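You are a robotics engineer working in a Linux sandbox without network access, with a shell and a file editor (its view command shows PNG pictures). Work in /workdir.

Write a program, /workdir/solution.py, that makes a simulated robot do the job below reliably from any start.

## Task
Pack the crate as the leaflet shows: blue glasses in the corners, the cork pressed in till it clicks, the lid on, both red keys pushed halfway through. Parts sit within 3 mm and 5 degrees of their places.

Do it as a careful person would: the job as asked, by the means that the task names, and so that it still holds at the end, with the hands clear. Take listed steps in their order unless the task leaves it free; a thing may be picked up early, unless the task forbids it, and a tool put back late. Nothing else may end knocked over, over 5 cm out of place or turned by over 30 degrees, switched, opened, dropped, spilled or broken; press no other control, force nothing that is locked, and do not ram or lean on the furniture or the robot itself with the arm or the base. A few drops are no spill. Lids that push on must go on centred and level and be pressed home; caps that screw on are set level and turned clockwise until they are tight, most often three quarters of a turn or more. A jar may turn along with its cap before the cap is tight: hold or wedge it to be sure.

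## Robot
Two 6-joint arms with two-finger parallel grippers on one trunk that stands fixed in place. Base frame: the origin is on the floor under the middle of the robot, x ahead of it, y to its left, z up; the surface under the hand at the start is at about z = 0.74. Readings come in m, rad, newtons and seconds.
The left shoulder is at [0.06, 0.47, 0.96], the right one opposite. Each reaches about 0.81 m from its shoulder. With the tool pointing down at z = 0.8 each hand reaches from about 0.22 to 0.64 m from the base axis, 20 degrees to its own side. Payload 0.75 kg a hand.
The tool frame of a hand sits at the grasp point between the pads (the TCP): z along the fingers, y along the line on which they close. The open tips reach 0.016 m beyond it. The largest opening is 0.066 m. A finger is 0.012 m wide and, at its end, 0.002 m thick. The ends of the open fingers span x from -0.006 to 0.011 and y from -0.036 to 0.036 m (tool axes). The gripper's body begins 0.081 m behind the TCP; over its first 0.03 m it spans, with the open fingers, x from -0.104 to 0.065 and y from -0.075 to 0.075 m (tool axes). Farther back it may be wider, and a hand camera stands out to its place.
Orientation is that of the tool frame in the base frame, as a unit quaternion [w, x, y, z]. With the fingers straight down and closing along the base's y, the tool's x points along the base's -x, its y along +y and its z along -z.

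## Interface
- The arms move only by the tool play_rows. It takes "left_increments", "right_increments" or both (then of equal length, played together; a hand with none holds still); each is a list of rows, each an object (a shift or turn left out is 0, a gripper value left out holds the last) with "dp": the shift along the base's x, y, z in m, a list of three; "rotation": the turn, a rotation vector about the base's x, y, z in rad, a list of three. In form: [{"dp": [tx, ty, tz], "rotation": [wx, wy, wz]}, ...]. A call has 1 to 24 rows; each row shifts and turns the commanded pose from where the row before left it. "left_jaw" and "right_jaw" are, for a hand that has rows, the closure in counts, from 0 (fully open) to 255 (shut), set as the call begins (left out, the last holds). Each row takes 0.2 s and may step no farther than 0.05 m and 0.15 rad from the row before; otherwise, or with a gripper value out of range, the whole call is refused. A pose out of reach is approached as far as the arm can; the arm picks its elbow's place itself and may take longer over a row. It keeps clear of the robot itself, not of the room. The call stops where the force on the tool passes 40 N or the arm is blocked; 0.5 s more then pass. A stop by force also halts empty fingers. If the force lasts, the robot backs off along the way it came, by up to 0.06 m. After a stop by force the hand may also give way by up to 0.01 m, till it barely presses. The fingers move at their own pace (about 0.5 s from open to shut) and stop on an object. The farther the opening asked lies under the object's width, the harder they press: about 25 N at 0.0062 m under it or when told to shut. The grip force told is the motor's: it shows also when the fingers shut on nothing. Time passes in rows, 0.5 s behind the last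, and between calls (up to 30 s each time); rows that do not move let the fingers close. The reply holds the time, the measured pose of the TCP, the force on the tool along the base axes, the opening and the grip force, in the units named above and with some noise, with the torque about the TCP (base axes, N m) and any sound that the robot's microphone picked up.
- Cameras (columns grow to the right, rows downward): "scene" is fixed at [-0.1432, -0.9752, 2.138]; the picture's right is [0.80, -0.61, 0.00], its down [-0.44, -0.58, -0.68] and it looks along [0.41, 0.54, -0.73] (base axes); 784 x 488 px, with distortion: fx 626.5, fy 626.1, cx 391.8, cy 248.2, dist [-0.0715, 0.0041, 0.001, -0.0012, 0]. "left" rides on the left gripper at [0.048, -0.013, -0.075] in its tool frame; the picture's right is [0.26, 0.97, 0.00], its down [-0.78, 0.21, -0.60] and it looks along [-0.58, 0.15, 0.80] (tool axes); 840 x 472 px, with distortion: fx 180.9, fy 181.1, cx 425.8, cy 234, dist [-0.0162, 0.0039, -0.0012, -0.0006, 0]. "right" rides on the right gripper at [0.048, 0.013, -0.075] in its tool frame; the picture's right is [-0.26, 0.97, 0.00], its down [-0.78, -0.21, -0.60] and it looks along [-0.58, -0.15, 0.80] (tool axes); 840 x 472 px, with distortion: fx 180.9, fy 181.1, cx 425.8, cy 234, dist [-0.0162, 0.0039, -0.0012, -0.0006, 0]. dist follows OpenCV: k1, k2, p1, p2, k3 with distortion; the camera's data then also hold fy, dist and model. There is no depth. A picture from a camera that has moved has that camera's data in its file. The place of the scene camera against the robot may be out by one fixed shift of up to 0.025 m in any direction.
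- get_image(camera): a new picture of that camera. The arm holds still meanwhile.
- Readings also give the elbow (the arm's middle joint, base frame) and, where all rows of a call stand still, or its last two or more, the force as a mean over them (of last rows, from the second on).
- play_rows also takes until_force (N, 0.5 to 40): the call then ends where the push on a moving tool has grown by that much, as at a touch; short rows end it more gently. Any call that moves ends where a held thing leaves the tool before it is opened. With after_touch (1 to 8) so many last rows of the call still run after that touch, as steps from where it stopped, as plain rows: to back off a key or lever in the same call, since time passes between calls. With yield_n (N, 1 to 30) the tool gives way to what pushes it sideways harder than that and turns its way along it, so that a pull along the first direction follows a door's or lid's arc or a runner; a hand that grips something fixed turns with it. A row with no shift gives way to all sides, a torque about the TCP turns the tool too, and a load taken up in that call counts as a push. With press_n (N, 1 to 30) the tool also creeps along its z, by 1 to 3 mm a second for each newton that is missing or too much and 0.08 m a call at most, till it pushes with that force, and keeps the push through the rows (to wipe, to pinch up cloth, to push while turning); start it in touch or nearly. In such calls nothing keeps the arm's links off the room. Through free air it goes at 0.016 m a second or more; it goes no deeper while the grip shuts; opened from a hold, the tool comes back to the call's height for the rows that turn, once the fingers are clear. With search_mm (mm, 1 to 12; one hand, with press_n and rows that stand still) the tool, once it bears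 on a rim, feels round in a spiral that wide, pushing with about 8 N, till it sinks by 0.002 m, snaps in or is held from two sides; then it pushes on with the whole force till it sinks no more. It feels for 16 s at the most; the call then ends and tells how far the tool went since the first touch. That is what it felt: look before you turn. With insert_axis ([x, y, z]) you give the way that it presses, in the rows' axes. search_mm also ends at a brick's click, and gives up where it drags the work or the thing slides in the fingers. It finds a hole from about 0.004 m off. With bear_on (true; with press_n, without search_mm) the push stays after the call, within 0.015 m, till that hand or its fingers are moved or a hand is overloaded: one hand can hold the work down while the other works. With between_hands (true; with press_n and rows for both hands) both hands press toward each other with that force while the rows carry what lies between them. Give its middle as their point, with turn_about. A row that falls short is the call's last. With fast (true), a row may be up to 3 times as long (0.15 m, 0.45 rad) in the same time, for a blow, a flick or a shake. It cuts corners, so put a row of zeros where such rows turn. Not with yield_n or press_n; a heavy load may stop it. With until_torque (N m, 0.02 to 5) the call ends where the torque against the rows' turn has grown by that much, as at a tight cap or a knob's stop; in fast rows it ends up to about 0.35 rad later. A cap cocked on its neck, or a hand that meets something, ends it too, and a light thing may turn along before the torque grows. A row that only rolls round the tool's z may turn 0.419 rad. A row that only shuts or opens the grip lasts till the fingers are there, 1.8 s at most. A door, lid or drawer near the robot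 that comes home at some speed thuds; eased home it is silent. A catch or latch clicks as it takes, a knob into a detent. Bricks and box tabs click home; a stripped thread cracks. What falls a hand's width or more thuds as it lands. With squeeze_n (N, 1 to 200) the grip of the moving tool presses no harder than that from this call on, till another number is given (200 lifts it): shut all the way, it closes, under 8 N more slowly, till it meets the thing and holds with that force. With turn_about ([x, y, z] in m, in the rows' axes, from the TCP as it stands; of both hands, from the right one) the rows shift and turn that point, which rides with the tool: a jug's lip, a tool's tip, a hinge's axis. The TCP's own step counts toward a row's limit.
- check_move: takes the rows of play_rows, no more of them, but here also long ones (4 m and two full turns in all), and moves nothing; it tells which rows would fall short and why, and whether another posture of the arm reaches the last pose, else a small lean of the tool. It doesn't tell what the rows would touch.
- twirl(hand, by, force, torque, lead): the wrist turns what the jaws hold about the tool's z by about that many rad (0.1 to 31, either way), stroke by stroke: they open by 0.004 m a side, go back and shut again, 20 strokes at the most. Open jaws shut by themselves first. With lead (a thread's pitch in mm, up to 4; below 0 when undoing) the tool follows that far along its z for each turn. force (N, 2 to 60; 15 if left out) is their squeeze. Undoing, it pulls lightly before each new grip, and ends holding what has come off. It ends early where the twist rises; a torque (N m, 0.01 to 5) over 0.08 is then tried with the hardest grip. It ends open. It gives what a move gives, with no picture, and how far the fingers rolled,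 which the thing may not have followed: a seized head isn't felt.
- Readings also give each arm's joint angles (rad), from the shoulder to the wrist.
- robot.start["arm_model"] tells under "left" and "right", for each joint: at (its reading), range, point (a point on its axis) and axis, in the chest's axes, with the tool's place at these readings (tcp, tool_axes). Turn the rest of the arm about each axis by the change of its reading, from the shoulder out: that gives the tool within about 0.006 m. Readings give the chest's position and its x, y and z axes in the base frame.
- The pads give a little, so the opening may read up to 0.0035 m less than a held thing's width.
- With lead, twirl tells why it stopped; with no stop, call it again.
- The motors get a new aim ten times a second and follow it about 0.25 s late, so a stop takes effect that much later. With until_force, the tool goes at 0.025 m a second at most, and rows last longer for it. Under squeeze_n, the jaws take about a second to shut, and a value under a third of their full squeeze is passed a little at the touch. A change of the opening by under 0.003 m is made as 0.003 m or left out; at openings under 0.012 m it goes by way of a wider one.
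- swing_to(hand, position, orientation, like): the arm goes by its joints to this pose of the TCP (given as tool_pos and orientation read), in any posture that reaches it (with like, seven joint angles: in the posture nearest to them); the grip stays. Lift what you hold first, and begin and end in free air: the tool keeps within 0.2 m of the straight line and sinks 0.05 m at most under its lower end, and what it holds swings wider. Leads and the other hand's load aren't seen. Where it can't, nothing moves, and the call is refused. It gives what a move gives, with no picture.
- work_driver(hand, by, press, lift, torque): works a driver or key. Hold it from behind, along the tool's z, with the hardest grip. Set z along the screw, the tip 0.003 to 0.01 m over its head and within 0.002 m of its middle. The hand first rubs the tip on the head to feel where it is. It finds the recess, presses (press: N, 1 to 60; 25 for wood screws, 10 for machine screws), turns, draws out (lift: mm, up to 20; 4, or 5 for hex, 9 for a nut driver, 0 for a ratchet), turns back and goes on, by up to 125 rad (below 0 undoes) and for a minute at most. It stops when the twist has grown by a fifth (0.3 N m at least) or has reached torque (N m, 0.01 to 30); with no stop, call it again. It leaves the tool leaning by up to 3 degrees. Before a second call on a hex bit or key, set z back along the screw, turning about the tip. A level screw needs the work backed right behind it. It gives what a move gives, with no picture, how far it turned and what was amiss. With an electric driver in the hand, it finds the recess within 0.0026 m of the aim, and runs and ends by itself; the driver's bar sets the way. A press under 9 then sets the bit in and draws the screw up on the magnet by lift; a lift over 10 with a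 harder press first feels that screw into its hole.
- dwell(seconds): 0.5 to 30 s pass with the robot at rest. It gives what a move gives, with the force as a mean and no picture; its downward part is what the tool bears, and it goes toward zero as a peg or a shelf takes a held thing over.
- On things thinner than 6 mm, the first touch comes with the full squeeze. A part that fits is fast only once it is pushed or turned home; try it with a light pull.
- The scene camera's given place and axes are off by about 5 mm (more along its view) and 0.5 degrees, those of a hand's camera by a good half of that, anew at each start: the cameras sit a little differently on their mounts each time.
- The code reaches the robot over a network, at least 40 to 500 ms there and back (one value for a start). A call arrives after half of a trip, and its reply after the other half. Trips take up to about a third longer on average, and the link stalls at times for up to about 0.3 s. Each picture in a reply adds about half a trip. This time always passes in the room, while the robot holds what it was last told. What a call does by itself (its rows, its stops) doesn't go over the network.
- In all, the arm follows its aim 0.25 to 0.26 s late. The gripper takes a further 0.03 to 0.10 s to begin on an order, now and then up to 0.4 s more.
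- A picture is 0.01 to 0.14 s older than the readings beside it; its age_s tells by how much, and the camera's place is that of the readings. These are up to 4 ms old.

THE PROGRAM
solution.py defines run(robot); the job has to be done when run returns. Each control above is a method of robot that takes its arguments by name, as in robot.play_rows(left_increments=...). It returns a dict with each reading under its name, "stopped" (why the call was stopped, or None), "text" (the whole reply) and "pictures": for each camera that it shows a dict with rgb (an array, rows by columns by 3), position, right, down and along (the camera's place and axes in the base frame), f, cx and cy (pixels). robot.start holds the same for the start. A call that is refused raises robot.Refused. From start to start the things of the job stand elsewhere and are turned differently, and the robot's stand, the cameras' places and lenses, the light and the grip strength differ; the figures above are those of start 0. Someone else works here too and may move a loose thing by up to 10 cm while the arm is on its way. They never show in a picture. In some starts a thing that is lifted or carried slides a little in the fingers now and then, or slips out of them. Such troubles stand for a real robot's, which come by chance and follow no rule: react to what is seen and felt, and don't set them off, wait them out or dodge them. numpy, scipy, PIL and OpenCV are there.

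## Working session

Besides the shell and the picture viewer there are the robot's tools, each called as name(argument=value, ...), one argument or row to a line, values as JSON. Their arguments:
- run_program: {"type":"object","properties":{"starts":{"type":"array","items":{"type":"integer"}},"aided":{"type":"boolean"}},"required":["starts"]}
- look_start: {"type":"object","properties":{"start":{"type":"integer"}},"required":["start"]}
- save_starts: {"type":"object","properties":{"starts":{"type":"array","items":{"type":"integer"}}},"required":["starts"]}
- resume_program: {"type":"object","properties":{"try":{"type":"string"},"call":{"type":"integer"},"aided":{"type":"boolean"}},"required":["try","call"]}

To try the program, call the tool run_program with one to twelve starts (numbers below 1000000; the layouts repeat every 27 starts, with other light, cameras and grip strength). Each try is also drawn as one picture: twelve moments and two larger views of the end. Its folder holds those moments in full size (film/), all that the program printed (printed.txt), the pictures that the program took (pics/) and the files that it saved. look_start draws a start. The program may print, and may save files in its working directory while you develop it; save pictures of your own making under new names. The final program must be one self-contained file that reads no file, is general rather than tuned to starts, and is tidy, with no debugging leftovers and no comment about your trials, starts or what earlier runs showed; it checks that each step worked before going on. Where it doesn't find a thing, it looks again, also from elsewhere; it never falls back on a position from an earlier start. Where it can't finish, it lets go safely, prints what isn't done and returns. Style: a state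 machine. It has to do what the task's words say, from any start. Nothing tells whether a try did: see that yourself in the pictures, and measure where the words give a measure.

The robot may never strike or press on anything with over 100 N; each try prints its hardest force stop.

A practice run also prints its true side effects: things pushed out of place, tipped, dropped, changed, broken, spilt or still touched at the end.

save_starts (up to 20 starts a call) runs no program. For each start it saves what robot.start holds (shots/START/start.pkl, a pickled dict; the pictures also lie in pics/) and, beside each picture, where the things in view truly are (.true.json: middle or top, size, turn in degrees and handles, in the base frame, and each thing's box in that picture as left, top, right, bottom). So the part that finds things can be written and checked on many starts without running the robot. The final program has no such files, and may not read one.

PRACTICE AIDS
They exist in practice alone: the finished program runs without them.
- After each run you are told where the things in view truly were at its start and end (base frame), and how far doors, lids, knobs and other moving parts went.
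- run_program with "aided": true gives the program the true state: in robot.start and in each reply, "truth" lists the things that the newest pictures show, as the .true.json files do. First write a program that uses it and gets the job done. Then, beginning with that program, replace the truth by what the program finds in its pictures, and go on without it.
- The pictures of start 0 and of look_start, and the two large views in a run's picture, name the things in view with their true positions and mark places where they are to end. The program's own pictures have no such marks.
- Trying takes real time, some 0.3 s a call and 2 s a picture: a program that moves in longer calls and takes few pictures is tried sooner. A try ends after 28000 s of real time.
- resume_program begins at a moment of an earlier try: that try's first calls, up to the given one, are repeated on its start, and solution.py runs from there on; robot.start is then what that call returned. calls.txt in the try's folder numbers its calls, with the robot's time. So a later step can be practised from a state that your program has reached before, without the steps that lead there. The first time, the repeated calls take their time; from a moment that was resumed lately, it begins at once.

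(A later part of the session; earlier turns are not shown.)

```bash
cd /workdir; mkdir -p v dev; cat > dev/sheet.py <<'E'
import sys,pickle,cv2,numpy as np
def sheet(ims,cols,out,scale=1.0,labels=None):
    ims=[cv2.resize(i,None,fx=scale,fy=scale,interpolation=cv2.INTER_AREA if scale<1 else cv2.INTER_CUBIC) if scale!=1 else i.copy() for i in ims]
    h=max(i.shape[0] for i in ims);w=max(i.shape[1] for i in ims)
    rows=(len(ims)+cols-1)//cols
    S=np.zeros((rows*h,cols*w,3),np.uint8)
    for k,i in enumerate(ims):
        if labels: cv2.putText(i,str(labels[k]),(5,20),0,0.6,(0,255,255),2)
        S[k//cols*h:k//cols*h+i.shape[0],k%cols*w:k%cols*w+i.shape[1]]=i
    cv2.imwrite(out,S)
E
python3 - <<'E'
import sys; sys.path.insert(0,'dev')
from sheet import *
for g in range(3):
    ims=[cv2.imread(f'shots/{s}/pics/000_scene.png') for s in range(g*9,g*9+9)]
    sheet(ims,3,f'v/scenes{g}.png',0.8,list(range(g*9,g*9+9)))
import json
for s in range(40):
    T={}
    for c in ['scene','left','right']:
        for t in json.load(open(f'shots/{s}/pics/000_{c}.true.json'))['things']:
            T[(t['name'],tuple(t['centre']))]=t
    print(s,json.load(open(f'shots/{s}/pics/000_scene.json'))['position'])
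    if s<27:
      by={}
      for (n,c),t in T.items(): by.setdefault(n,[]).append((c,t['yaw'],t['tilt']))
      for n,l in by.items():
        if 'glass' in n or 'divider' in n: print('   ',n,len(l),l[0],l[-1], [x[2] for x in l] if 'div' in n else '')
        else: print('   ',n,l)
E
```

```text
0 [-0.1432, -0.9752, 2.138]
    plywood crate [((0.461, 0.06, 0.798), -91.0, 0)]
    crate lid [((0.728, -0.242, 0.757), -106.0, 0)]
    card divider 4 ((0.526, 0.318, 0.769), -92.0, 0) ((0.628, 0.315, 0.769), -92.0, 180) [0, 0, 180, 180]
    green flask [((0.445, 0.394, 0.777), 161.0, 0)]
    red lid key [((0.481, 0.268, 0.756), -78.0, 0), ((0.609, 0.089, 0.748), 15.0, 0)]
    blue cordial glass 4 ((0.548, -0.149, 0.779), 80.0, 0) ((0.512, -0.344, 0.779), 80.0, 0) 
    orange cordial glass 3 ((0.483, -0.137, 0.779), 80.0, 0) ((0.459, -0.267, 0.779), 80.0, 0) 
1 [0.0259, 0.9639, 1.7834]
    plywood crate [((0.471, 0.06, 0.798), -79.0, 0)]
    crate lid [((0.709, -0.223, 0.757), -80.0, 0)]
    card divider 4 ((0.528, 0.31, 0.769), -90.0, 0) ((0.63, 0.31, 0.769), -90.0, 180) [0, 0, 180, 180]
    green flask [((0.421, 0.405, 0.774), 63.0, 19)]
    red lid key [((0.304, 0.257, 0.748), 118.0, 0), ((0.384, 0.208, 0.748), 166.0, 0)]
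    blue cordial glass 4 ((0.529, -0.118, 0.779), 93.0, 0) ((0.539, -0.316, 0.779), 93.0, 0) 
    orange cordial glass 3 ((0.463, -0.121, 0.779), 93.0, 0) ((0.47, -0.253, 0.779), 93.0, 0) 
2 [0.069, -0.7136, 1.8657]
    plywood crate [((0.484, 0.027, 0.798), -95.0, 0)]
    crate lid [((0.699, -0.234, 0.757), -95.0, 0)]
    card divider 4 ((0.527, 0.301, 0.769), -97.0, 0) ((0.628, 0.288, 0.769), -97.0, 180) [0, 0, 180, 180]
    green flask [((0.461, 0.414, 0.777), 101.0, 0)]
    red lid key [((0.291, 0.195, 0.748), -38.0, 0), ((0.481, 0.241, 0.756), -97.0, 0)]
    blue cordial glass 4 ((0.537, -0.142, 0.779), 89.0, 0) ((0.532, -0.34, 0.779), 89.0, 0) 
    orange cordial glass 3 ((0.471, -0.141, 0.779), 89.0, 0) ((0.468, -0.273, 0.779), 89.0, 0) 
3 [-0.0025, 0.6686, 1.9792]
    plywood crate [((0.489, 0.025, 0.798), -89.0, 0)]
    crate lid [((0.735, -0.201, 0.757), -111.0, 0)]
    card divider 4 ((0.518, 0.294, 0.769), -91.0, 0) ((0.62, 0.291, 0.769), -91.0, 180) [0, 0, 180, 180]
    green flask [((0.449, 0.419, 0.774), -147.0, 21)]
    red lid key [((0.487, 0.278, 0.756), -113.0, 0), ((0.637, 0.114, 0.748), 107.0, 0)]
    blue cordial glass 4 ((0.538, -0.141, 0.779), 91.0, 0) ((0.541, -0.339, 0.779), 91.0, 0) 
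    orange cordial glass 3 ((0.472, -0.142, 0.779), 91.0, 0) ((0.474, -0.274, 0.779), 91.0, 0) 
4 [-0.1736, -0.6289, 1.9024]
    plywood crate [((0.462, 0.039, 0.798), -87.0, 0)]
    crate lid [((0.719, -0.206, 0.757), -96.0, 0)]
    card divider 4 ((0.527, 0.291, 0.769), -98.0, 0) ((0.628, 0.277, 0.769), -98.0, 180) [0, 0, 180, 180]
    green flask [((0.376, 0.331, 0.769), -84.0, 0)]
    red lid key [((0.435, 0.207, 0.756), 83.0, 0), ((0.304, 0.217, 0.748), 145.0, 0)]
    blue cordial glass 4 ((0.543, -0.122, 0.779), 89.0, 0) ((0.539, -0.32, 0.779), 89.0, 0) 
    orange cordial glass 3 ((0.477, -0.121, 0.779), 89.0, 0) ((0.474, -0.253, 0.779), 89.0, 0) 
5 [0.2965, 0.6201, 1.5742]
    plywood crate [((0.491, 0.024, 0.798), -87.0, 0)]
    crate lid [((0.702, -0.256, 0.757), -89.0, 0)]
    card divider 4 ((0.528, 0.31, 0.769), -90.0, 0) ((0.63, 0.31, 0.769), -90.0, 180) [0, 0, 180, 180]
    green flask [((0.449, 0.356, 0.777), 20.0, 0)]
    red lid key [((0.372, 0.189, 0.748), 104.0, 0), ((0.63, 0.138, 0.748), 77.0, 0)]
    blue cordial glass 4 ((0.53, -0.153, 0.779), 94.0, 0) ((0.545, -0.351, 0.779), 94.0, 0) 
    orange cordial glass 3 ((0.465, -0.158, 0.779), 94.0, 0) ((0.474, -0.29, 0.779), 94.0, 0) 
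6 [0.3015, 0.8066, 1.4327]
    plywood crate [((0.559, 0.023, 0.798), -89.0, 0)]
    crate lid [((0.762, -0.274, 0.757), -90.0, 0)]
    card divider 4 ((0.578, 0.26, 0.769), -90.0, 0) ((0.68, 0.26, 0.769), -90.0, 180) [0, 0, 180, 180]
    green flask [((0.393, 0.305, 0.769), 68.0, 0)]
    red lid key [((0.386, 0.128, 0.748), 34.0, 0), ((0.369, 0.231, 0.748), 152.0, 0)]
    blue cordial glass 4 ((0.588, -0.181, 0.779), 90.0, 0) ((0.588, -0.379, 0.779), 90.0, 0) 
    orange cordial glass 3 ((0.522, -0.181, 0.779), 90.0, 0) ((0.522, -0.313, 0.779), 90.0, 0) 
7 [-0.5526, 1.3592, 2.2209]
    plywood crate [((0.507, -0.027, 0.798), -95.0, 0)]
    crate lid [((0.703, -0.342, 0.757), -86.0, 0)]
    card divider 4 ((0.528, 0.21, 0.769), -90.0, 0) ((0.63, 0.21, 0.769), -90.0, 180) [0, 0, 180, 180]
    green flask [((0.52, 0.339, 0.773), -83.0, 15)]
    red lid key [((0.327, 0.081, 0.748), 123.0, 0), ((0.691, 0.355, 0.748), -1.0, 0)]
    blue cordial glass 4 ((0.531, -0.222, 0.779), 94.0, 0) ((0.544, -0.419, 0.779), 94.0, 0) 
    orange cordial glass 3 ((0.465, -0.226, 0.779), 94.0, 0) ((0.474, -0.358, 0.779), 94.0, 0) 
8 [0.0412, 0.7201, 1.9555]
    plywood crate [((0.464, 0.066, 0.798), -92.0, 0)]
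    crate lid [((0.714, -0.23, 0.757), -79.0, 0)]
    card divider 4 ((0.532, 0.297, 0.769), -92.0, 0) ((0.634, 0.295, 0.769), -92.0, 180) [0, 0, 180, 180]
    green flask [((0.423, 0.391, 0.773), 162.0, 15)]
    red lid key [((0.361, 0.302, 0.748), 149.0, 0), ((0.392, 0.212, 0.748), 141.0, 0)]
    blue cordial glass 4 ((0.537, -0.132, 0.779), 84.0, 0) ((0.517, -0.329, 0.779), 84.0, 0) 
    orange cordial glass 3 ((0.472, -0.125, 0.779), 84.0, 0) ((0.458, -0.256, 0.779), 84.0, 0) 
9 [-0.0279, -0.5601, 2.0288]
    plywood crate [((0.494, 0.046, 0.798), -91.0, 0)]
    crate lid [((0.723, -0.243, 0.757), -81.0, 0)]
    card divider 4 ((0.528, 0.31, 0.769), -90.0, 0) ((0.63, 0.31, 0.769), -90.0, 180) [0, 0, 180, 180]
    green flask [((0.288, 0.342, 0.769), -144.0, 0)]
    red lid key [((0.513, 0.187, 0.753), -44.0, 16), ((0.35, 0.186, 0.748), 57.0, 0)]
    blue cordial glass 4 ((0.548, -0.117, 0.779), 87.0, 0) ((0.536, -0.315, 0.779), 87.0, 0) 
    orange cordial glass 3 ((0.482, -0.113, 0.779), 87.0, 0) ((0.474, -0.245, 0.779), 87.0, 0) 
10 [0.168, -0.5669, 1.5899]
    plywood crate [((0.516, -0.056, 0.798), -87.0, 0)]
    crate lid [((0.762, -0.308, 0.757), -93.0, 0)]
    card divider 4 ((0.561, 0.202, 0.769), -89.0, 0) ((0.663, 0.205, 0.769), -89.0, 180) [0, 0, 180, 180]
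    green flask [((0.468, 0.29, 0.777), -169.0, 0)]
    red lid key [((0.591, 0.073, 0.746), 151.0, 90), ((0.649, 0.361, 0.748), 12.0, 0)]
    blue cordial glass 4 ((0.588, -0.231, 0.779), 90.0, 0) ((0.588, -0.429, 0.779), 90.0, 0) 
    orange cordial glass 3 ((0.522, -0.231, 0.779), 90.0, 0) ((0.522, -0.363, 0.779), 90.0, 0) 
11 [-0.108, -0.6857, 1.6328]
    plywood crate [((0.503, 0.035, 0.798), -90.0, 0)]
    crate lid [((0.707, -0.219, 0.757), -82.0, 0)]
    card divider 4 ((0.536, 0.308, 0.769), -90.0, 0) ((0.638, 0.309, 0.769), -90.0, 180) [0, 0, 180, 180]
    green flask [((0.358, 0.333, 0.769), 123.0, 0)]
    red lid key [((0.313, 0.204, 0.748), -144.0, 0), ((0.377, 0.085, 0.748), -96.0, 0)]
    blue cordial glass 4 ((0.538, -0.131, 0.779), 90.0, 0) ((0.538, -0.329, 0.779), 90.0, 0) 
    orange cordial glass 3 ((0.472, -0.131, 0.779), 90.0, 0) ((0.472, -0.263, 0.779), 90.0, 0) 
12 [-0.2053, -1.1522, 1.8739]
    plywood crate [((0.464, 0.073, 0.798), -89.0, 0)]
    crate lid [((0.729, -0.173, 0.757), -112.0, 0)]
    card divider 4 ((0.532, 0.369, 0.769), -95.0, 0) ((0.634, 0.361, 0.769), -95.0, 180) [0, 0, 180, 180]
    green flask [((0.432, 0.485, 0.773), 68.0, 16)]
    red lid key [((0.607, 0.088, 0.748), -53.0, 0), ((0.426, 0.324, 0.753), -150.0, 17)]
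    blue cordial glass 4 ((0.542, -0.091, 0.779), 87.0, 0) ((0.531, -0.289, 0.779), 87.0, 0) 
    orange cordial glass 3 ((0.476, -0.087, 0.779), 87.0, 0) ((0.469, -0.219, 0.779), 87.0, 0) 
13 [0.1635, -0.4376, 1.801]
    plywood crate [((0.54, 0.0, 0.798), -90.0, 0)]
    crate lid [((0.746, -0.294, 0.757), -91.0, 0)]
    card divider 4 ((0.571, 0.259, 0.769), -91.0, 0) ((0.673, 0.257, 0.769), -91.0, 180) [0, 0, 180, 180]
    green flask [((0.487, 0.39, 0.773), 133.0, 14)]
    red lid key [((0.663, 0.083, 0.748), 72.0, 0), ((0.378, 0.118, 0.748), 110.0, 0)]
    blue cordial glass 4 ((0.585, -0.175, 0.779), 90.0, 0) ((0.587, -0.373, 0.779), 90.0, 0) 
    orange cordial glass 3 ((0.519, -0.175, 0.779), 90.0, 0) ((0.52, -0.307, 0.779), 90.0, 0) 
14 [0.0024, 1.0633, 1.6371]
    plywood crate [((0.477, 0.065, 0.798), -90.0, 0)]
    crate lid [((0.714, -0.23, 0.757), -95.0, 0)]
    card divider 4 ((0.527, 0.303, 0.769), -90.0, 0) ((0.629, 0.303, 0.769), -90.0, 180) [0, 0, 180, 180]
    green flask [((0.416, 0.465, 0.769), 172.0, 0)]
    red lid key [((0.655, 0.064, 0.748), -90.0, 0), ((0.439, 0.236, 0.756), -132.0, 0)]
    blue cordial glass 4 ((0.528, -0.126, 0.779), 95.0, 0) ((0.547, -0.323, 0.779), 95.0, 0) 
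    orange cordial glass 3 ((0.463, -0.132, 0.779), 95.0, 0) ((0.475, -0.264, 0.779), 95.0, 0) 
15 [0.1357, 0.6848, 1.5325]
    plywood crate [((0.471, 0.06, 0.798), -84.0, 0)]
    crate lid [((0.706, -0.258, 0.757), -82.0, 0)]
    card divider 4 ((0.528, 0.31, 0.769), -90.0, 0) ((0.63, 0.31, 0.769), -90.0, 180) [0, 0, 180, 180]
    green flask [((0.333, 0.376, 0.769), 167.0, 0)]
    red lid key [((0.318, 0.282, 0.748), 20.0, 0), ((0.627, 0.123, 0.748), 32.0, 0)]
    blue cordial glass 4 ((0.538, -0.149, 0.779), 90.0, 0) ((0.539, -0.347, 0.779), 90.0, 0) 
    orange cordial glass 3 ((0.472, -0.149, 0.779), 90.0, 0) ((0.473, -0.281, 0.779), 90.0, 0) 
16 [0.1001, 0.8101, 1.3829]
    plywood crate [((0.491, 0.115, 0.798), -90.0, 0)]
    crate lid [((0.72, -0.183, 0.757), -92.0, 0)]
    card divider 4 ((0.534, 0.362, 0.769), -84.0, 0) ((0.636, 0.372, 0.769), -84.0, 180) [0, 0, 180, 180]
    green flask [((0.419, 0.474, 0.773), -51.0, 16)]
    red lid key [((0.327, 0.254, 0.748), -68.0, 0), ((0.635, 0.081, 0.748), -125.0, 0)]
    blue cordial glass 4 ((0.538, -0.081, 0.779), 90.0, 0) ((0.538, -0.279, 0.779), 90.0, 0) 
    orange cordial glass 3 ((0.472, -0.081, 0.779), 90.0, 0) ((0.472, -0.213, 0.779), 90.0, 0) 
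17 [-0.0905, -0.8136, 2.2823]
    plywood crate [((0.463, 0.062, 0.798), -100.0, 0)]
    crate lid [((0.728, -0.251, 0.757), -105.0, 0)]
    card divider 4 ((0.528, 0.31, 0.769), -90.0, 0) ((0.63, 0.31, 0.769), -90.0, 180) [0, 0, 180, 180]
    green flask [((0.274, 0.323, 0.769), 144.0, 0)]
    red lid key [((0.389, 0.255, 0.748), -172.0, 0), ((0.607, 0.175, 0.746), 151.0, 90)]
    blue cordial glass 4 ((0.543, -0.148, 0.779), 87.0, 0) ((0.533, -0.346, 0.779), 87.0, 0) 
    orange cordial glass 3 ((0.477, -0.145, 0.779), 87.0, 0) ((0.471, -0.277, 0.779), 87.0, 0) 
18 [-0.1239, -0.7213, 1.8129]
    plywood crate [((0.507, 0.058, 0.798), -81.0, 0)]
    crate lid [((0.733, -0.258, 0.757), -89.0, 0)]
    card divider 4 ((0.528, 0.31, 0.769), -90.0, 0) ((0.63, 0.31, 0.769), -90.0, 180) [0, 0, 180, 180]
    green flask [((0.305, 0.407, 0.769), -87.0, 0)]
    red lid key [((0.378, 0.133, 0.748), 96.0, 0), ((0.412, 0.219, 0.752), 23.0, 10)]
    blue cordial glass 4 ((0.545, -0.114, 0.779), 88.0, 0) ((0.538, -0.312, 0.779), 88.0, 0) 
    orange cordial glass 3 ((0.479, -0.112, 0.779), 88.0, 0) ((0.475, -0.244, 0.779), 88.0, 0) 
19 [0.0219, 0.9583, 1.711]
    plywood crate [((0.498, 0.07, 0.798), -86.0, 0)]
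    crate lid [((0.712, -0.219, 0.757), -92.0, 0)]
    card divider 4 ((0.528, 0.306, 0.769), -88.0, 0) ((0.63, 0.31, 0.769), -88.0, 180) [0, 0, 180, 180]
    green flask [((0.475, 0.33, 0.777), 121.0, 0)]
    red lid key [((0.388, 0.229, 0.748), -103.0, 0), ((0.356, -0.07, 0.748), 115.0, 0)]
    blue cordial glass 4 ((0.54, -0.128, 0.779), 92.0, 0) ((0.548, -0.326, 0.779), 92.0, 0) 
    orange cordial glass 3 ((0.474, -0.131, 0.779), 92.0, 0) ((0.48, -0.263, 0.779), 92.0, 0) 
20 [0.2749, 0.6954, 1.5151]
    plywood crate [((0.463, -0.007, 0.798), -89.0, 0)]
    crate lid [((0.723, -0.287, 0.757), -96.0, 0)]
    card divider 4 ((0.528, 0.26, 0.769), -90.0, 0) ((0.63, 0.26, 0.769), -90.0, 180) [0, 0, 180, 180]
    green flask [((0.486, 0.362, 0.777), 79.0, 0)]
    red lid key [((0.449, 0.137, 0.752), -145.0, 17), ((0.623, -0.092, 0.748), -118.0, 0)]
    blue cordial glass 4 ((0.557, -0.183, 0.779), 87.0, 0) ((0.548, -0.381, 0.779), 87.0, 0) 
    orange cordial glass 3 ((0.491, -0.18, 0.779), 87.0, 0) ((0.485, -0.312, 0.779), 87.0, 0) 
21 [0.2087, 0.7955, 1.461]
    plywood crate [((0.487, 0.057, 0.798), -94.0, 0)]
    crate lid [((0.726, -0.225, 0.757), -98.0, 0)]
    card divider 4 ((0.528, 0.31, 0.769), -90.0, 0) ((0.63, 0.31, 0.769), -90.0, 180) [0, 0, 180, 180]
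    green flask [((0.372, 0.429, 0.769), -110.0, 0)]
    red lid key [((0.351, 0.177, 0.748), 68.0, 0), ((0.404, 0.225, 0.748), -112.0, 0)]
    blue cordial glass 4 ((0.536, -0.15, 0.779), 92.0, 0) ((0.544, -0.347, 0.779), 92.0, 0) 
    orange cordial glass 3 ((0.47, -0.152, 0.779), 92.0, 0) ((0.475, -0.284, 0.779), 92.0, 0) 
22 [0.275, 0.5873, 1.6893]
    plywood crate [((0.461, 0.035, 0.798), -88.0, 0)]
    crate lid [((0.719, -0.227, 0.757), -102.0, 0)]
    card divider 4 ((0.511, 0.314, 0.769), -93.0, 0) ((0.613, 0.31, 0.769), -93.0, 180) [0, 0, 180, 180]
    green flask [((0.433, 0.411, 0.777), 107.0, 0)]
    red lid key [((0.639, 0.092, 0.748), 104.0, 0), ((0.392, 0.226, 0.752), 14.0, 11)]
    blue cordial glass 4 ((0.544, -0.153, 0.779), 82.0, 0) ((0.517, -0.349, 0.779), 82.0, 0) 
    orange cordial glass 3 ((0.479, -0.144, 0.779), 82.0, 0) ((0.461, -0.275, 0.779), 82.0, 0) 
23 [-0.0898, -0.8893, 2.1939]
    plywood crate [((0.498, 0.095, 0.798), -91.0, 0)]
    crate lid [((0.714, -0.15, 0.757), -81.0, 0)]
    card divider 4 ((0.528, 0.36, 0.769), -90.0, 0) ((0.63, 0.36, 0.769), -90.0, 180) [0, 0, 180, 180]
    green flask [((0.302, 0.38, 0.769), -128.0, 0)]
    red lid key [((0.569, 0.227, 0.748), -3.0, 0), ((0.381, 0.306, 0.748), -133.0, 0)]
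    blue cordial glass 4 ((0.539, -0.067, 0.779), 89.0, 0) ((0.537, -0.265, 0.779), 89.0, 0) 
    orange cordial glass 3 ((0.473, -0.066, 0.779), 89.0, 0) ((0.472, -0.198, 0.779), 89.0, 0) 
24 [0.0482, 1.0385, 1.7207]
    plywood crate [((0.552, 0.015, 0.798), -86.0, 0)]
    crate lid [((0.762, -0.294, 0.757), -90.0, 0)]
    card divider 4 ((0.578, 0.26, 0.769), -90.0, 0) ((0.68, 0.26, 0.769), -90.0, 180) [0, 0, 180, 180]
    green flask [((0.509, 0.385, 0.774), -167.0, 18)]
    red lid key [((0.431, -0.011, 0.748), -98.0, 0), ((0.316, 0.117, 0.748), -149.0, 0)]
    blue cordial glass 4 ((0.594, -0.183, 0.779), 90.0, 0) ((0.595, -0.381, 0.779), 90.0, 0) 
    orange cordial glass 3 ((0.528, -0.183, 0.779), 90.0, 0) ((0.529, -0.315, 0.779), 90.0, 0) 
25 [0.1028, 0.755, 1.4221]
    plywood crate [((0.508, 0.093, 0.798), -98.0, 0)]
    crate lid [((0.705, -0.205, 0.757), -88.0, 0)]
    card divider 4 ((0.528, 0.36, 0.769), -90.0, 0) ((0.63, 0.36, 0.769), -90.0, 180) [0, 0, 180, 180]
    green flask [((0.309, 0.427, 0.769), -29.0, 0)]
    red lid key [((0.388, 0.266, 0.748), 58.0, 0), ((0.46, 0.3, 0.756), 149.0, 0)]
    blue cordial glass 4 ((0.538, -0.081, 0.779), 90.0, 0) ((0.538, -0.279, 0.779), 90.0, 0) 
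    orange cordial glass 3 ((0.472, -0.081, 0.779), 90.0, 0) ((0.472, -0.213, 0.779), 90.0, 0) 
26 [-0.034, -0.6345, 1.9488]
    plywood crate [((0.478, 0.113, 0.798), -78.0, 0)]
    crate lid [((0.704, -0.195, 0.757), -99.0, 0)]
    card divider 4 ((0.528, 0.36, 0.769), -90.0, 0) ((0.63, 0.36, 0.769), -90.0, 180) [0, 0, 180, 180]
    green flask [((0.416, 0.466, 0.773), 90.0, 14)]
    red lid key [((0.387, 0.281, 0.748), -53.0, 0), ((0.336, 0.349, 0.748), -40.0, 0)]
    blue cordial glass 4 ((0.538, -0.081, 0.779), 90.0, 0) ((0.538, -0.279, 0.779), 90.0, 0) 
    orange cordial glass 3 ((0.472, -0.081, 0.779), 90.0, 0) ((0.472, -0.213, 0.779), 90.0, 0) 
27 [0.2349, -0.1269, 1.8269]
28 [0.1682, -0.6905, 1.4744]
29 [-0.2415, -0.8286, 2.155]
30 [0.2185, 0.7726, 1.433]
31 [0.2276, 0.9081, 1.4028]
32 [0.3861, 0.7643, 1.4296]
33 [0.2194, 0.8066, 1.765]
34 [0.0906, -0.7099, 1.4342]
35 [0.0207, -0.7136, 1.9061]
36 [-0.0488, -0.7491, 1.8872]
37 [0.3149, 0.7165, 1.4213]
38 [-0.0618, -0.5489, 1.977]
39 [-0.1142, -0.8387, 2.235]
```

View /workdir/v/scenes0.png

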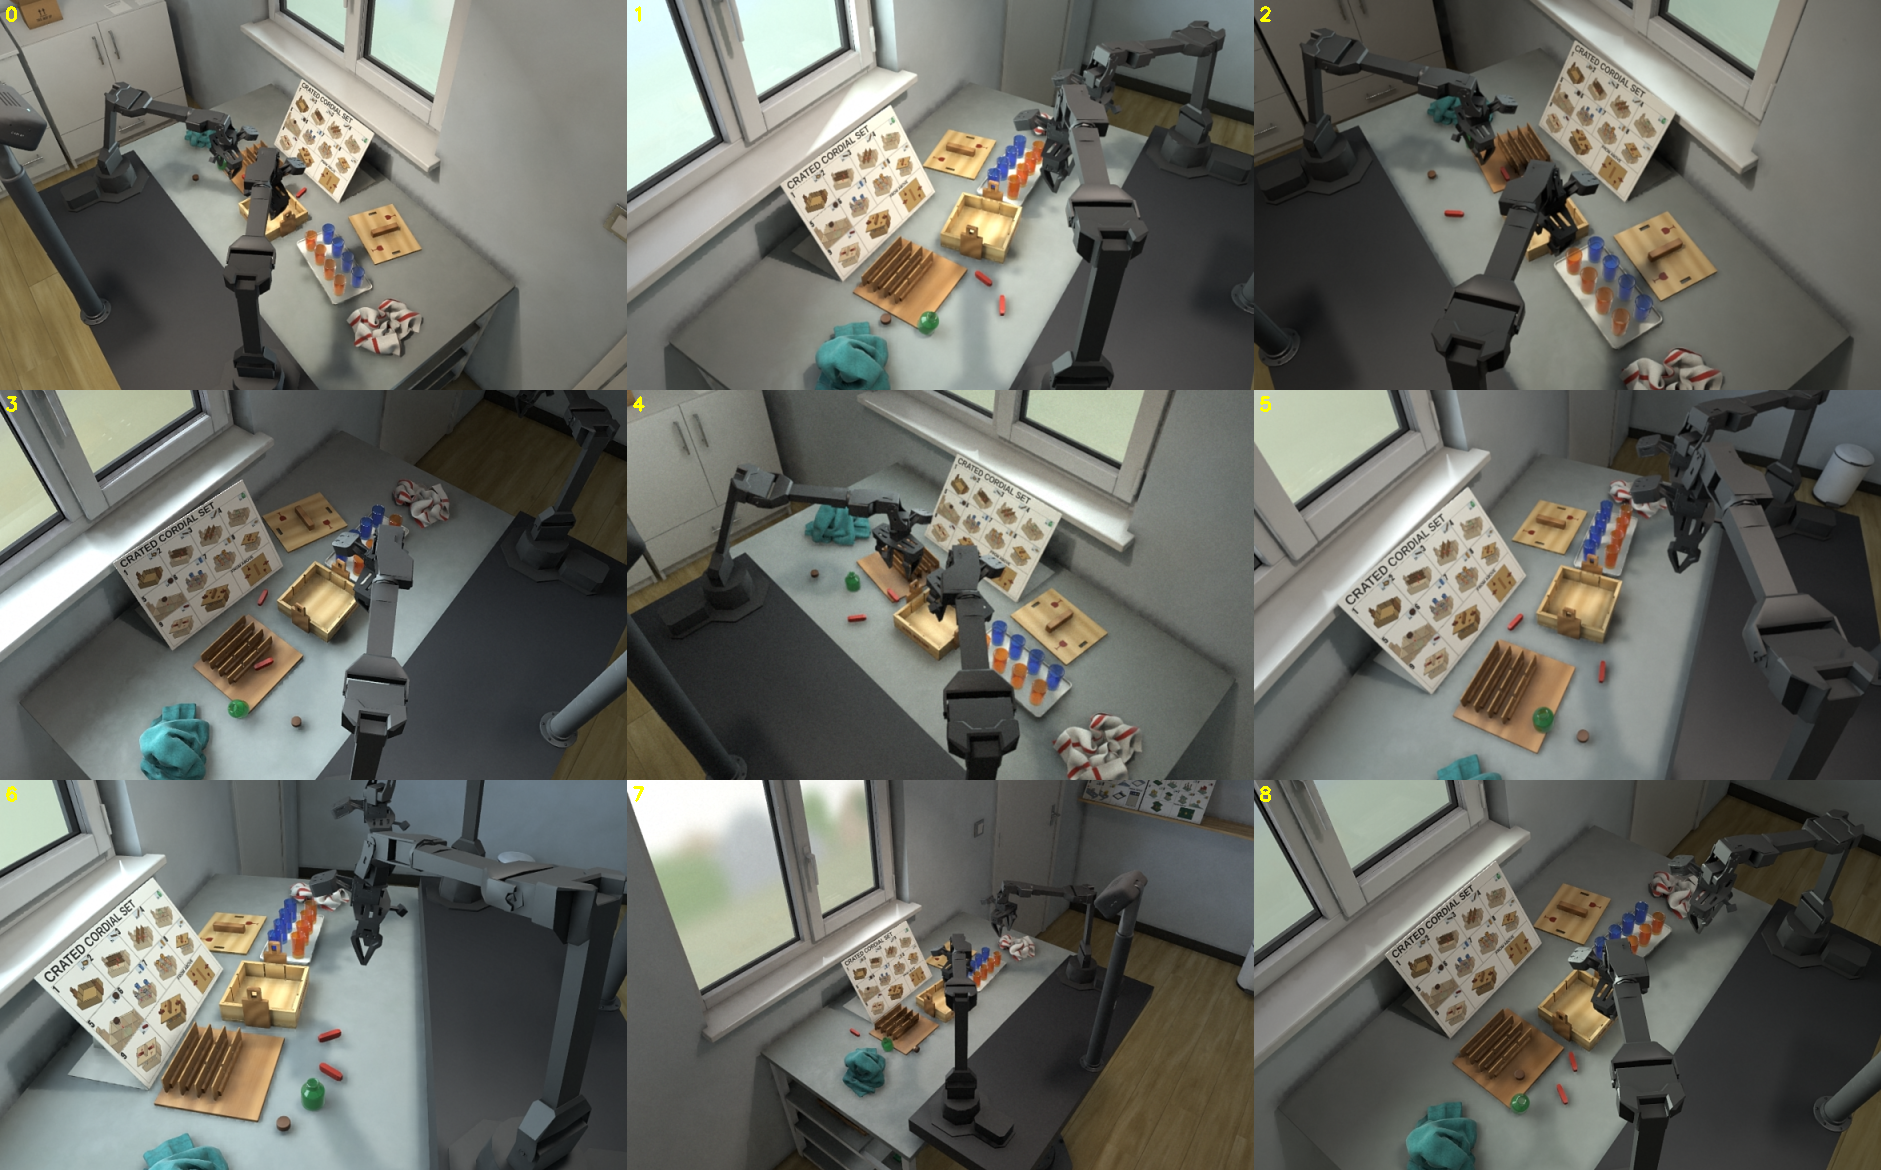

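```bash
cd /workdir; python3 - <<'E'
import sys; sys.path.insert(0,'dev')
from sheet import *
for g in range(3,5):
    r=[s for s in range(g*9,g*9+9) if s<40]
    ims=[cv2.imread(f'shots/{s}/pics/000_scene.png') for s in r]
    sheet(ims,3,f'v/scenes{g}.png',0.8,r)
i=cv2.imread('shots/6/pics/000_scene.png')[110:470,30:460]
cv2.imwrite('v/a.png',cv2.resize(i,None,fx=4,fy=4,interpolation=cv2.INTER_CUBIC))
E
```

```text
(no output)
```

View /workdir/v/a.png

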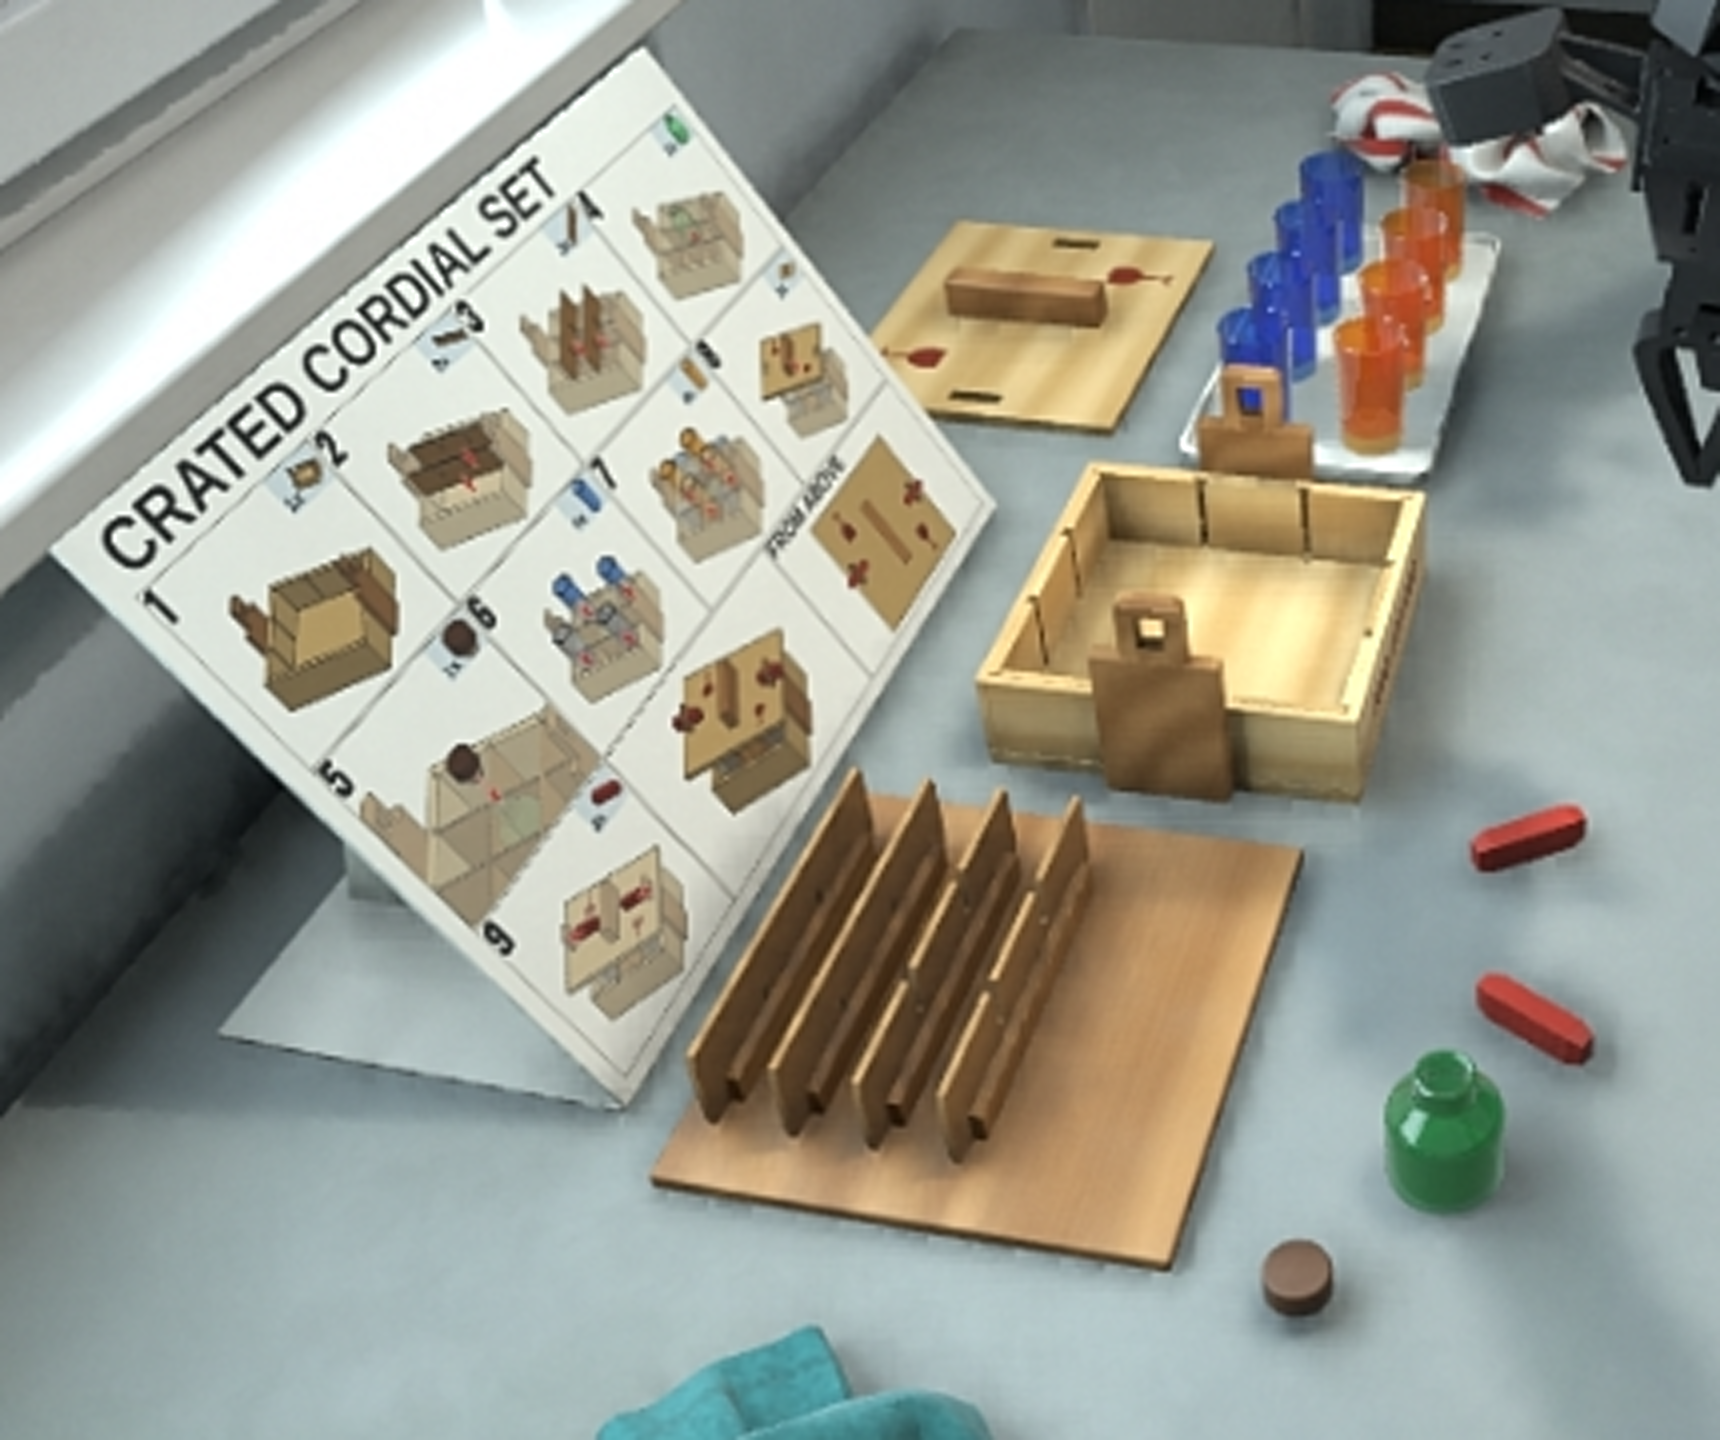

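View /workdir/v/scenes1.png

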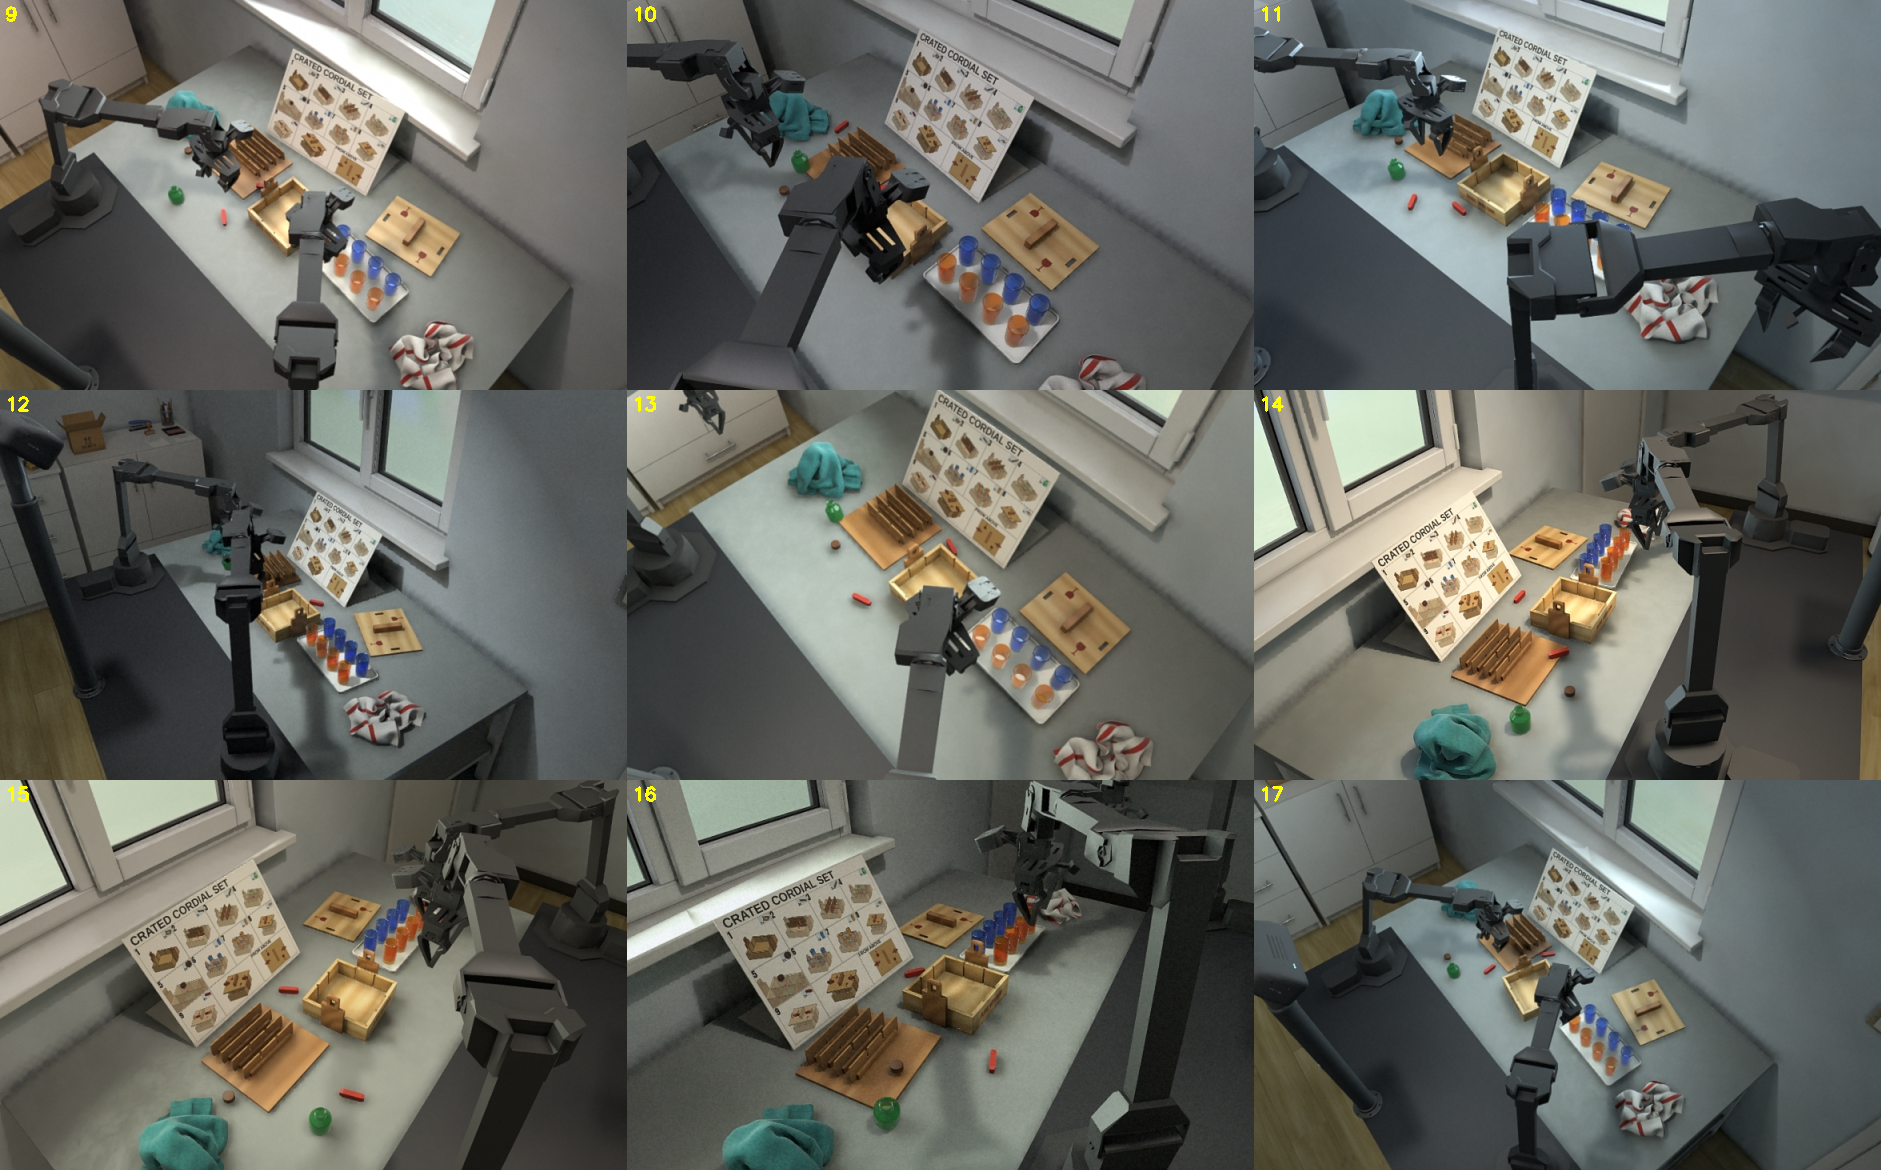

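```bash
cd /workdir; python3 - <<'E'
import pickle,numpy as np
for s in range(0,40):
    d=pickle.load(open(f'shots/{s}/start.pkl','rb'))
    m=d['arm_model']
    P=np.array(m['left']['point']);t=np.array(m['left']['tcp'])
    p=d['left']
    print(s,m['left']['point'][1],m['right']['point'][1],d['chest position'],np.round([np.linalg.norm(P[3]-P[1]),np.linalg.norm(P[5]-P[3]),np.linalg.norm(t-P[5])],4),d['left_tool_pos'],d['right_tool_pos'],p['f'],p['cx'],p['cy'],d['right']['f'],d['scene']['f'],p['rgb'].shape) if s%3==0 or s in(11,13) else None
E
cat > solution.py <<'E'
import os,sys,time
def run(robot):
    print([a for a in dir(robot) if not a.startswith('_')])
    print(os.getcwd(), os.cpu_count(), sys.version)
    print(list(robot.start.keys()))
    t=time.time()
    r=robot.play_rows(left_increments=[{"dp":[0,0.02,0.01]}]*4)
    print(time.time()-t, list(r.keys())); print(r['text']); print(r.get('pictures',{}).keys())
    t=time.time()
    r=robot.get_image(camera='left')
    print(time.time()-t, list(r.keys())); print(r['text'])
    r=robot.check_move(left_increments=[{"dp":[0.4,0.0,-0.1]}])
    print(r)
    r=robot.dwell(seconds=1)
    print(r['text'])
    print(robot.start.get('truth'))
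E
```

```text
Traceback (most recent call last):
  File "<stdin>", line 6, in <module>
KeyError: 'left'
```

run_program(
  starts=[6],
  aided=true,
)

```text
start 6: the program ran to its end; ended at 5 s after 4 calls; force stops 0; side effects: none; picture: runs/004_start6/film.png
truly, at the start (base frame, m): plywood crate middle [0.559, 0.023, 0.798], turned -89.0 degrees; crate lid middle [0.762, -0.274, 0.757], turned -90.0 degrees; card divider middle [0.578, 0.26, 0.769], turned -90.0 degrees; card divider middle [0.612, 0.26, 0.769], turned -90.0 degrees; card divider middle [0.646, 0.26, 0.769], turned -90.0 degrees; card divider middle [0.68, 0.26, 0.769], turned -90.0 degrees; green flask middle [0.393, 0.305, 0.769], turned 68.0 degrees; red lid key middle [0.386, 0.128, 0.748], turned 34.0 degrees; red lid key middle [0.369, 0.231, 0.748], turned 152.0 degrees; blue cordial glass middle [0.588, -0.181, 0.779], turned 90.0 degrees; blue cordial glass middle [0.588, -0.247, 0.779], turned 90.0 degrees; blue cordial glass middle [0.588, -0.313, 0.779], turned 90.0 degrees; blue cordial glass middle [0.588, -0.379, 0.779], turned 90.0 degrees; orange cordial glass middle [0.522, -0.181, 0.779], turned 90.0 degrees; orange cordial glass middle [0.522, -0.247, 0.779], turned 90.0 degrees; orange cordial glass middle [0.522, -0.313, 0.779], turned 90.0 degrees
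truly, at the end (base frame, m): plywood crate middle [0.559, 0.023, 0.798], turned -89.0 degrees; crate lid middle [0.762, -0.274, 0.757], turned -90.0 degrees; card divider middle [0.578, 0.26, 0.769], turned -90.0 degrees; card divider middle [0.612, 0.26, 0.769], turned -90.0 degrees; card divider middle [0.646, 0.26, 0.769], turned -90.0 degrees; card divider middle [0.68, 0.26, 0.769], turned -90.0 degrees; green flask middle [0.393, 0.305, 0.769], turned 68.0 degrees; red lid key middle [0.386, 0.128, 0.748], turned 34.0 degrees; red lid key middle [0.369, 0.231, 0.748], turned 152.0 degrees; blue cordial glass middle [0.588, -0.181, 0.779], turned 90.0 degrees; blue cordial glass middle [0.588, -0.247, 0.779], turned 90.0 degrees; blue cordial glass middle [0.588, -0.313, 0.779], turned 90.0 degrees; blue cordial glass middle [0.588, -0.379, 0.779], turned 90.0 degrees; orange cordial glass middle [0.522, -0.181, 0.779], turned 90.0 degrees; orange cordial glass middle [0.522, -0.247, 0.779], turned 90.0 degrees; orange cordial glass middle [0.522, -0.313, 0.779], turned 90.0 degrees
-0.003, 1.607, 0.878]
right_elbow: [0.1248, -0.3918, 1.2489]
chest position: [0.0003, 0.0, 0.9599]
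chest axes: [[1.0, 0.0, 0.0], [0.0, 1.0, 0.0], [0.0, 0.0, 1.0]]
[{'name': 'plywood crate', 'centre': [0.559, 0.023, 0.798], 'size': [0.198, 0.18, 0.116], 'yaw': -89.0, 'tilt': 0, 'foot_top_z': [0.74, 0.856]}, {'name': 'crate lid', 'centre': [0.762, -0.274, 0.757], 'size': [0.224, 0.18, 0.034], 'yaw': -90.0, 'tilt': 0, 'foot_top_z': [0.74, 0.774]}, {'name': 'card divider', 'centre': [0.578, 0.26, 0.769], 'size': [0.168, 0.003, 0.042], 'yaw': -90.0, 'tilt': 0, 'foot_top_z': [0.748, 0.79]}, {'name': 'card divider', 'centre': [0.612, 0.26, 0.769], 'size': [0.168, 0.003, 0.042], 'yaw': -90.0, 'tilt': 0, 'foot_top_z': [0.748, 0.79]}, {'name': 'card divider', 'centre': [0.646, 0.26, 0.769], 'size': [0.168, 0.003, 0.042], 'yaw': -90.0, 'tilt': 180, 'foot_top_z': [0.748, 0.79]}, {'name': 'card divider', 'centre': [0.68, 0.26, 0.769], 'size': [0.168, 0.003, 0.042], 'yaw': -90.0, 'tilt': 180, 'foot_top_z': [0.748, 0.79]}, {'name': 'green flask', 'centre': [0.393, 0.305, 0.769], 'size': [0.046, 0.046, 0.058], 'yaw': 68.0, 'tilt': 0, 'foot_top_z': [0.74, 0.798]}, {'name': 'red lid key', 'centre': [0.386, 0.128, 0.748], 'size': [0.054, 0.012, 0.016], 'yaw': 34.0, 'tilt': 0, 'foot_top_z': [0.74, 0.756]}, {'name': 'red lid key', 'centre': [0.369, 0.231, 0.748], 'size': [0.054, 0.012, 0.016], 'yaw': 152.0, 'tilt': 0, 'foot_top_z': [0.74, 0.756]}, {'name': 'blue cordial glass', 'centre': [0.588, -0.181, 0.779], 'size': [0.042, 0.04, 0.07], 'yaw': 90.0, 'tilt': 0, 'foot_top_z': [0.744, 0.814]}, {'name': 'blue cordial glass', 'centre': [0.588, -0.247, 0.779], 'size': [0.042, 0.04, 0.07], 'yaw': 90.0, 'tilt': 0, 'foot_top_z': [0.744, 0.814]}, {'name': 'blue cordial glass', 'centre': [0.588, -0.313, 0.779], 'size': [0.042, 0.04, 0.07], 'yaw': 90.0, 'tilt': 0, 'foot_top_z': [0.744, 0.814]}, {'name':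 'blue cordial glass', 'centre': [0.588, -0.379, 0.779], 'size': [0.042, 0.04, 0.07], 'yaw': 90.0, 'tilt': 0, 'foot_top_z': [0.744, 0.814]}, {'name': 'orange cordial glass', 'centre': [0.522, -0.181, 0.779], 'size': [0.042, 0.04, 0.07], 'yaw': 90.0, 'tilt': 0, 'foot_top_z': [0.744, 0.814]}, {'name': 'orange cordial glass', 'centre': [0.522, -0.247, 0.779], 'size': [0.042, 0.04, 0.07], 'yaw': 90.0, 'tilt': 0, 'foot_top_z': [0.744, 0.814]}, {'name': 'orange cordial glass', 'centre': [0.522, -0.313, 0.779], 'size': [0.042, 0.04, 0.07], 'yaw': 90.0, 'tilt': 0, 'foot_top_z': [0.744, 0.814]}]
```

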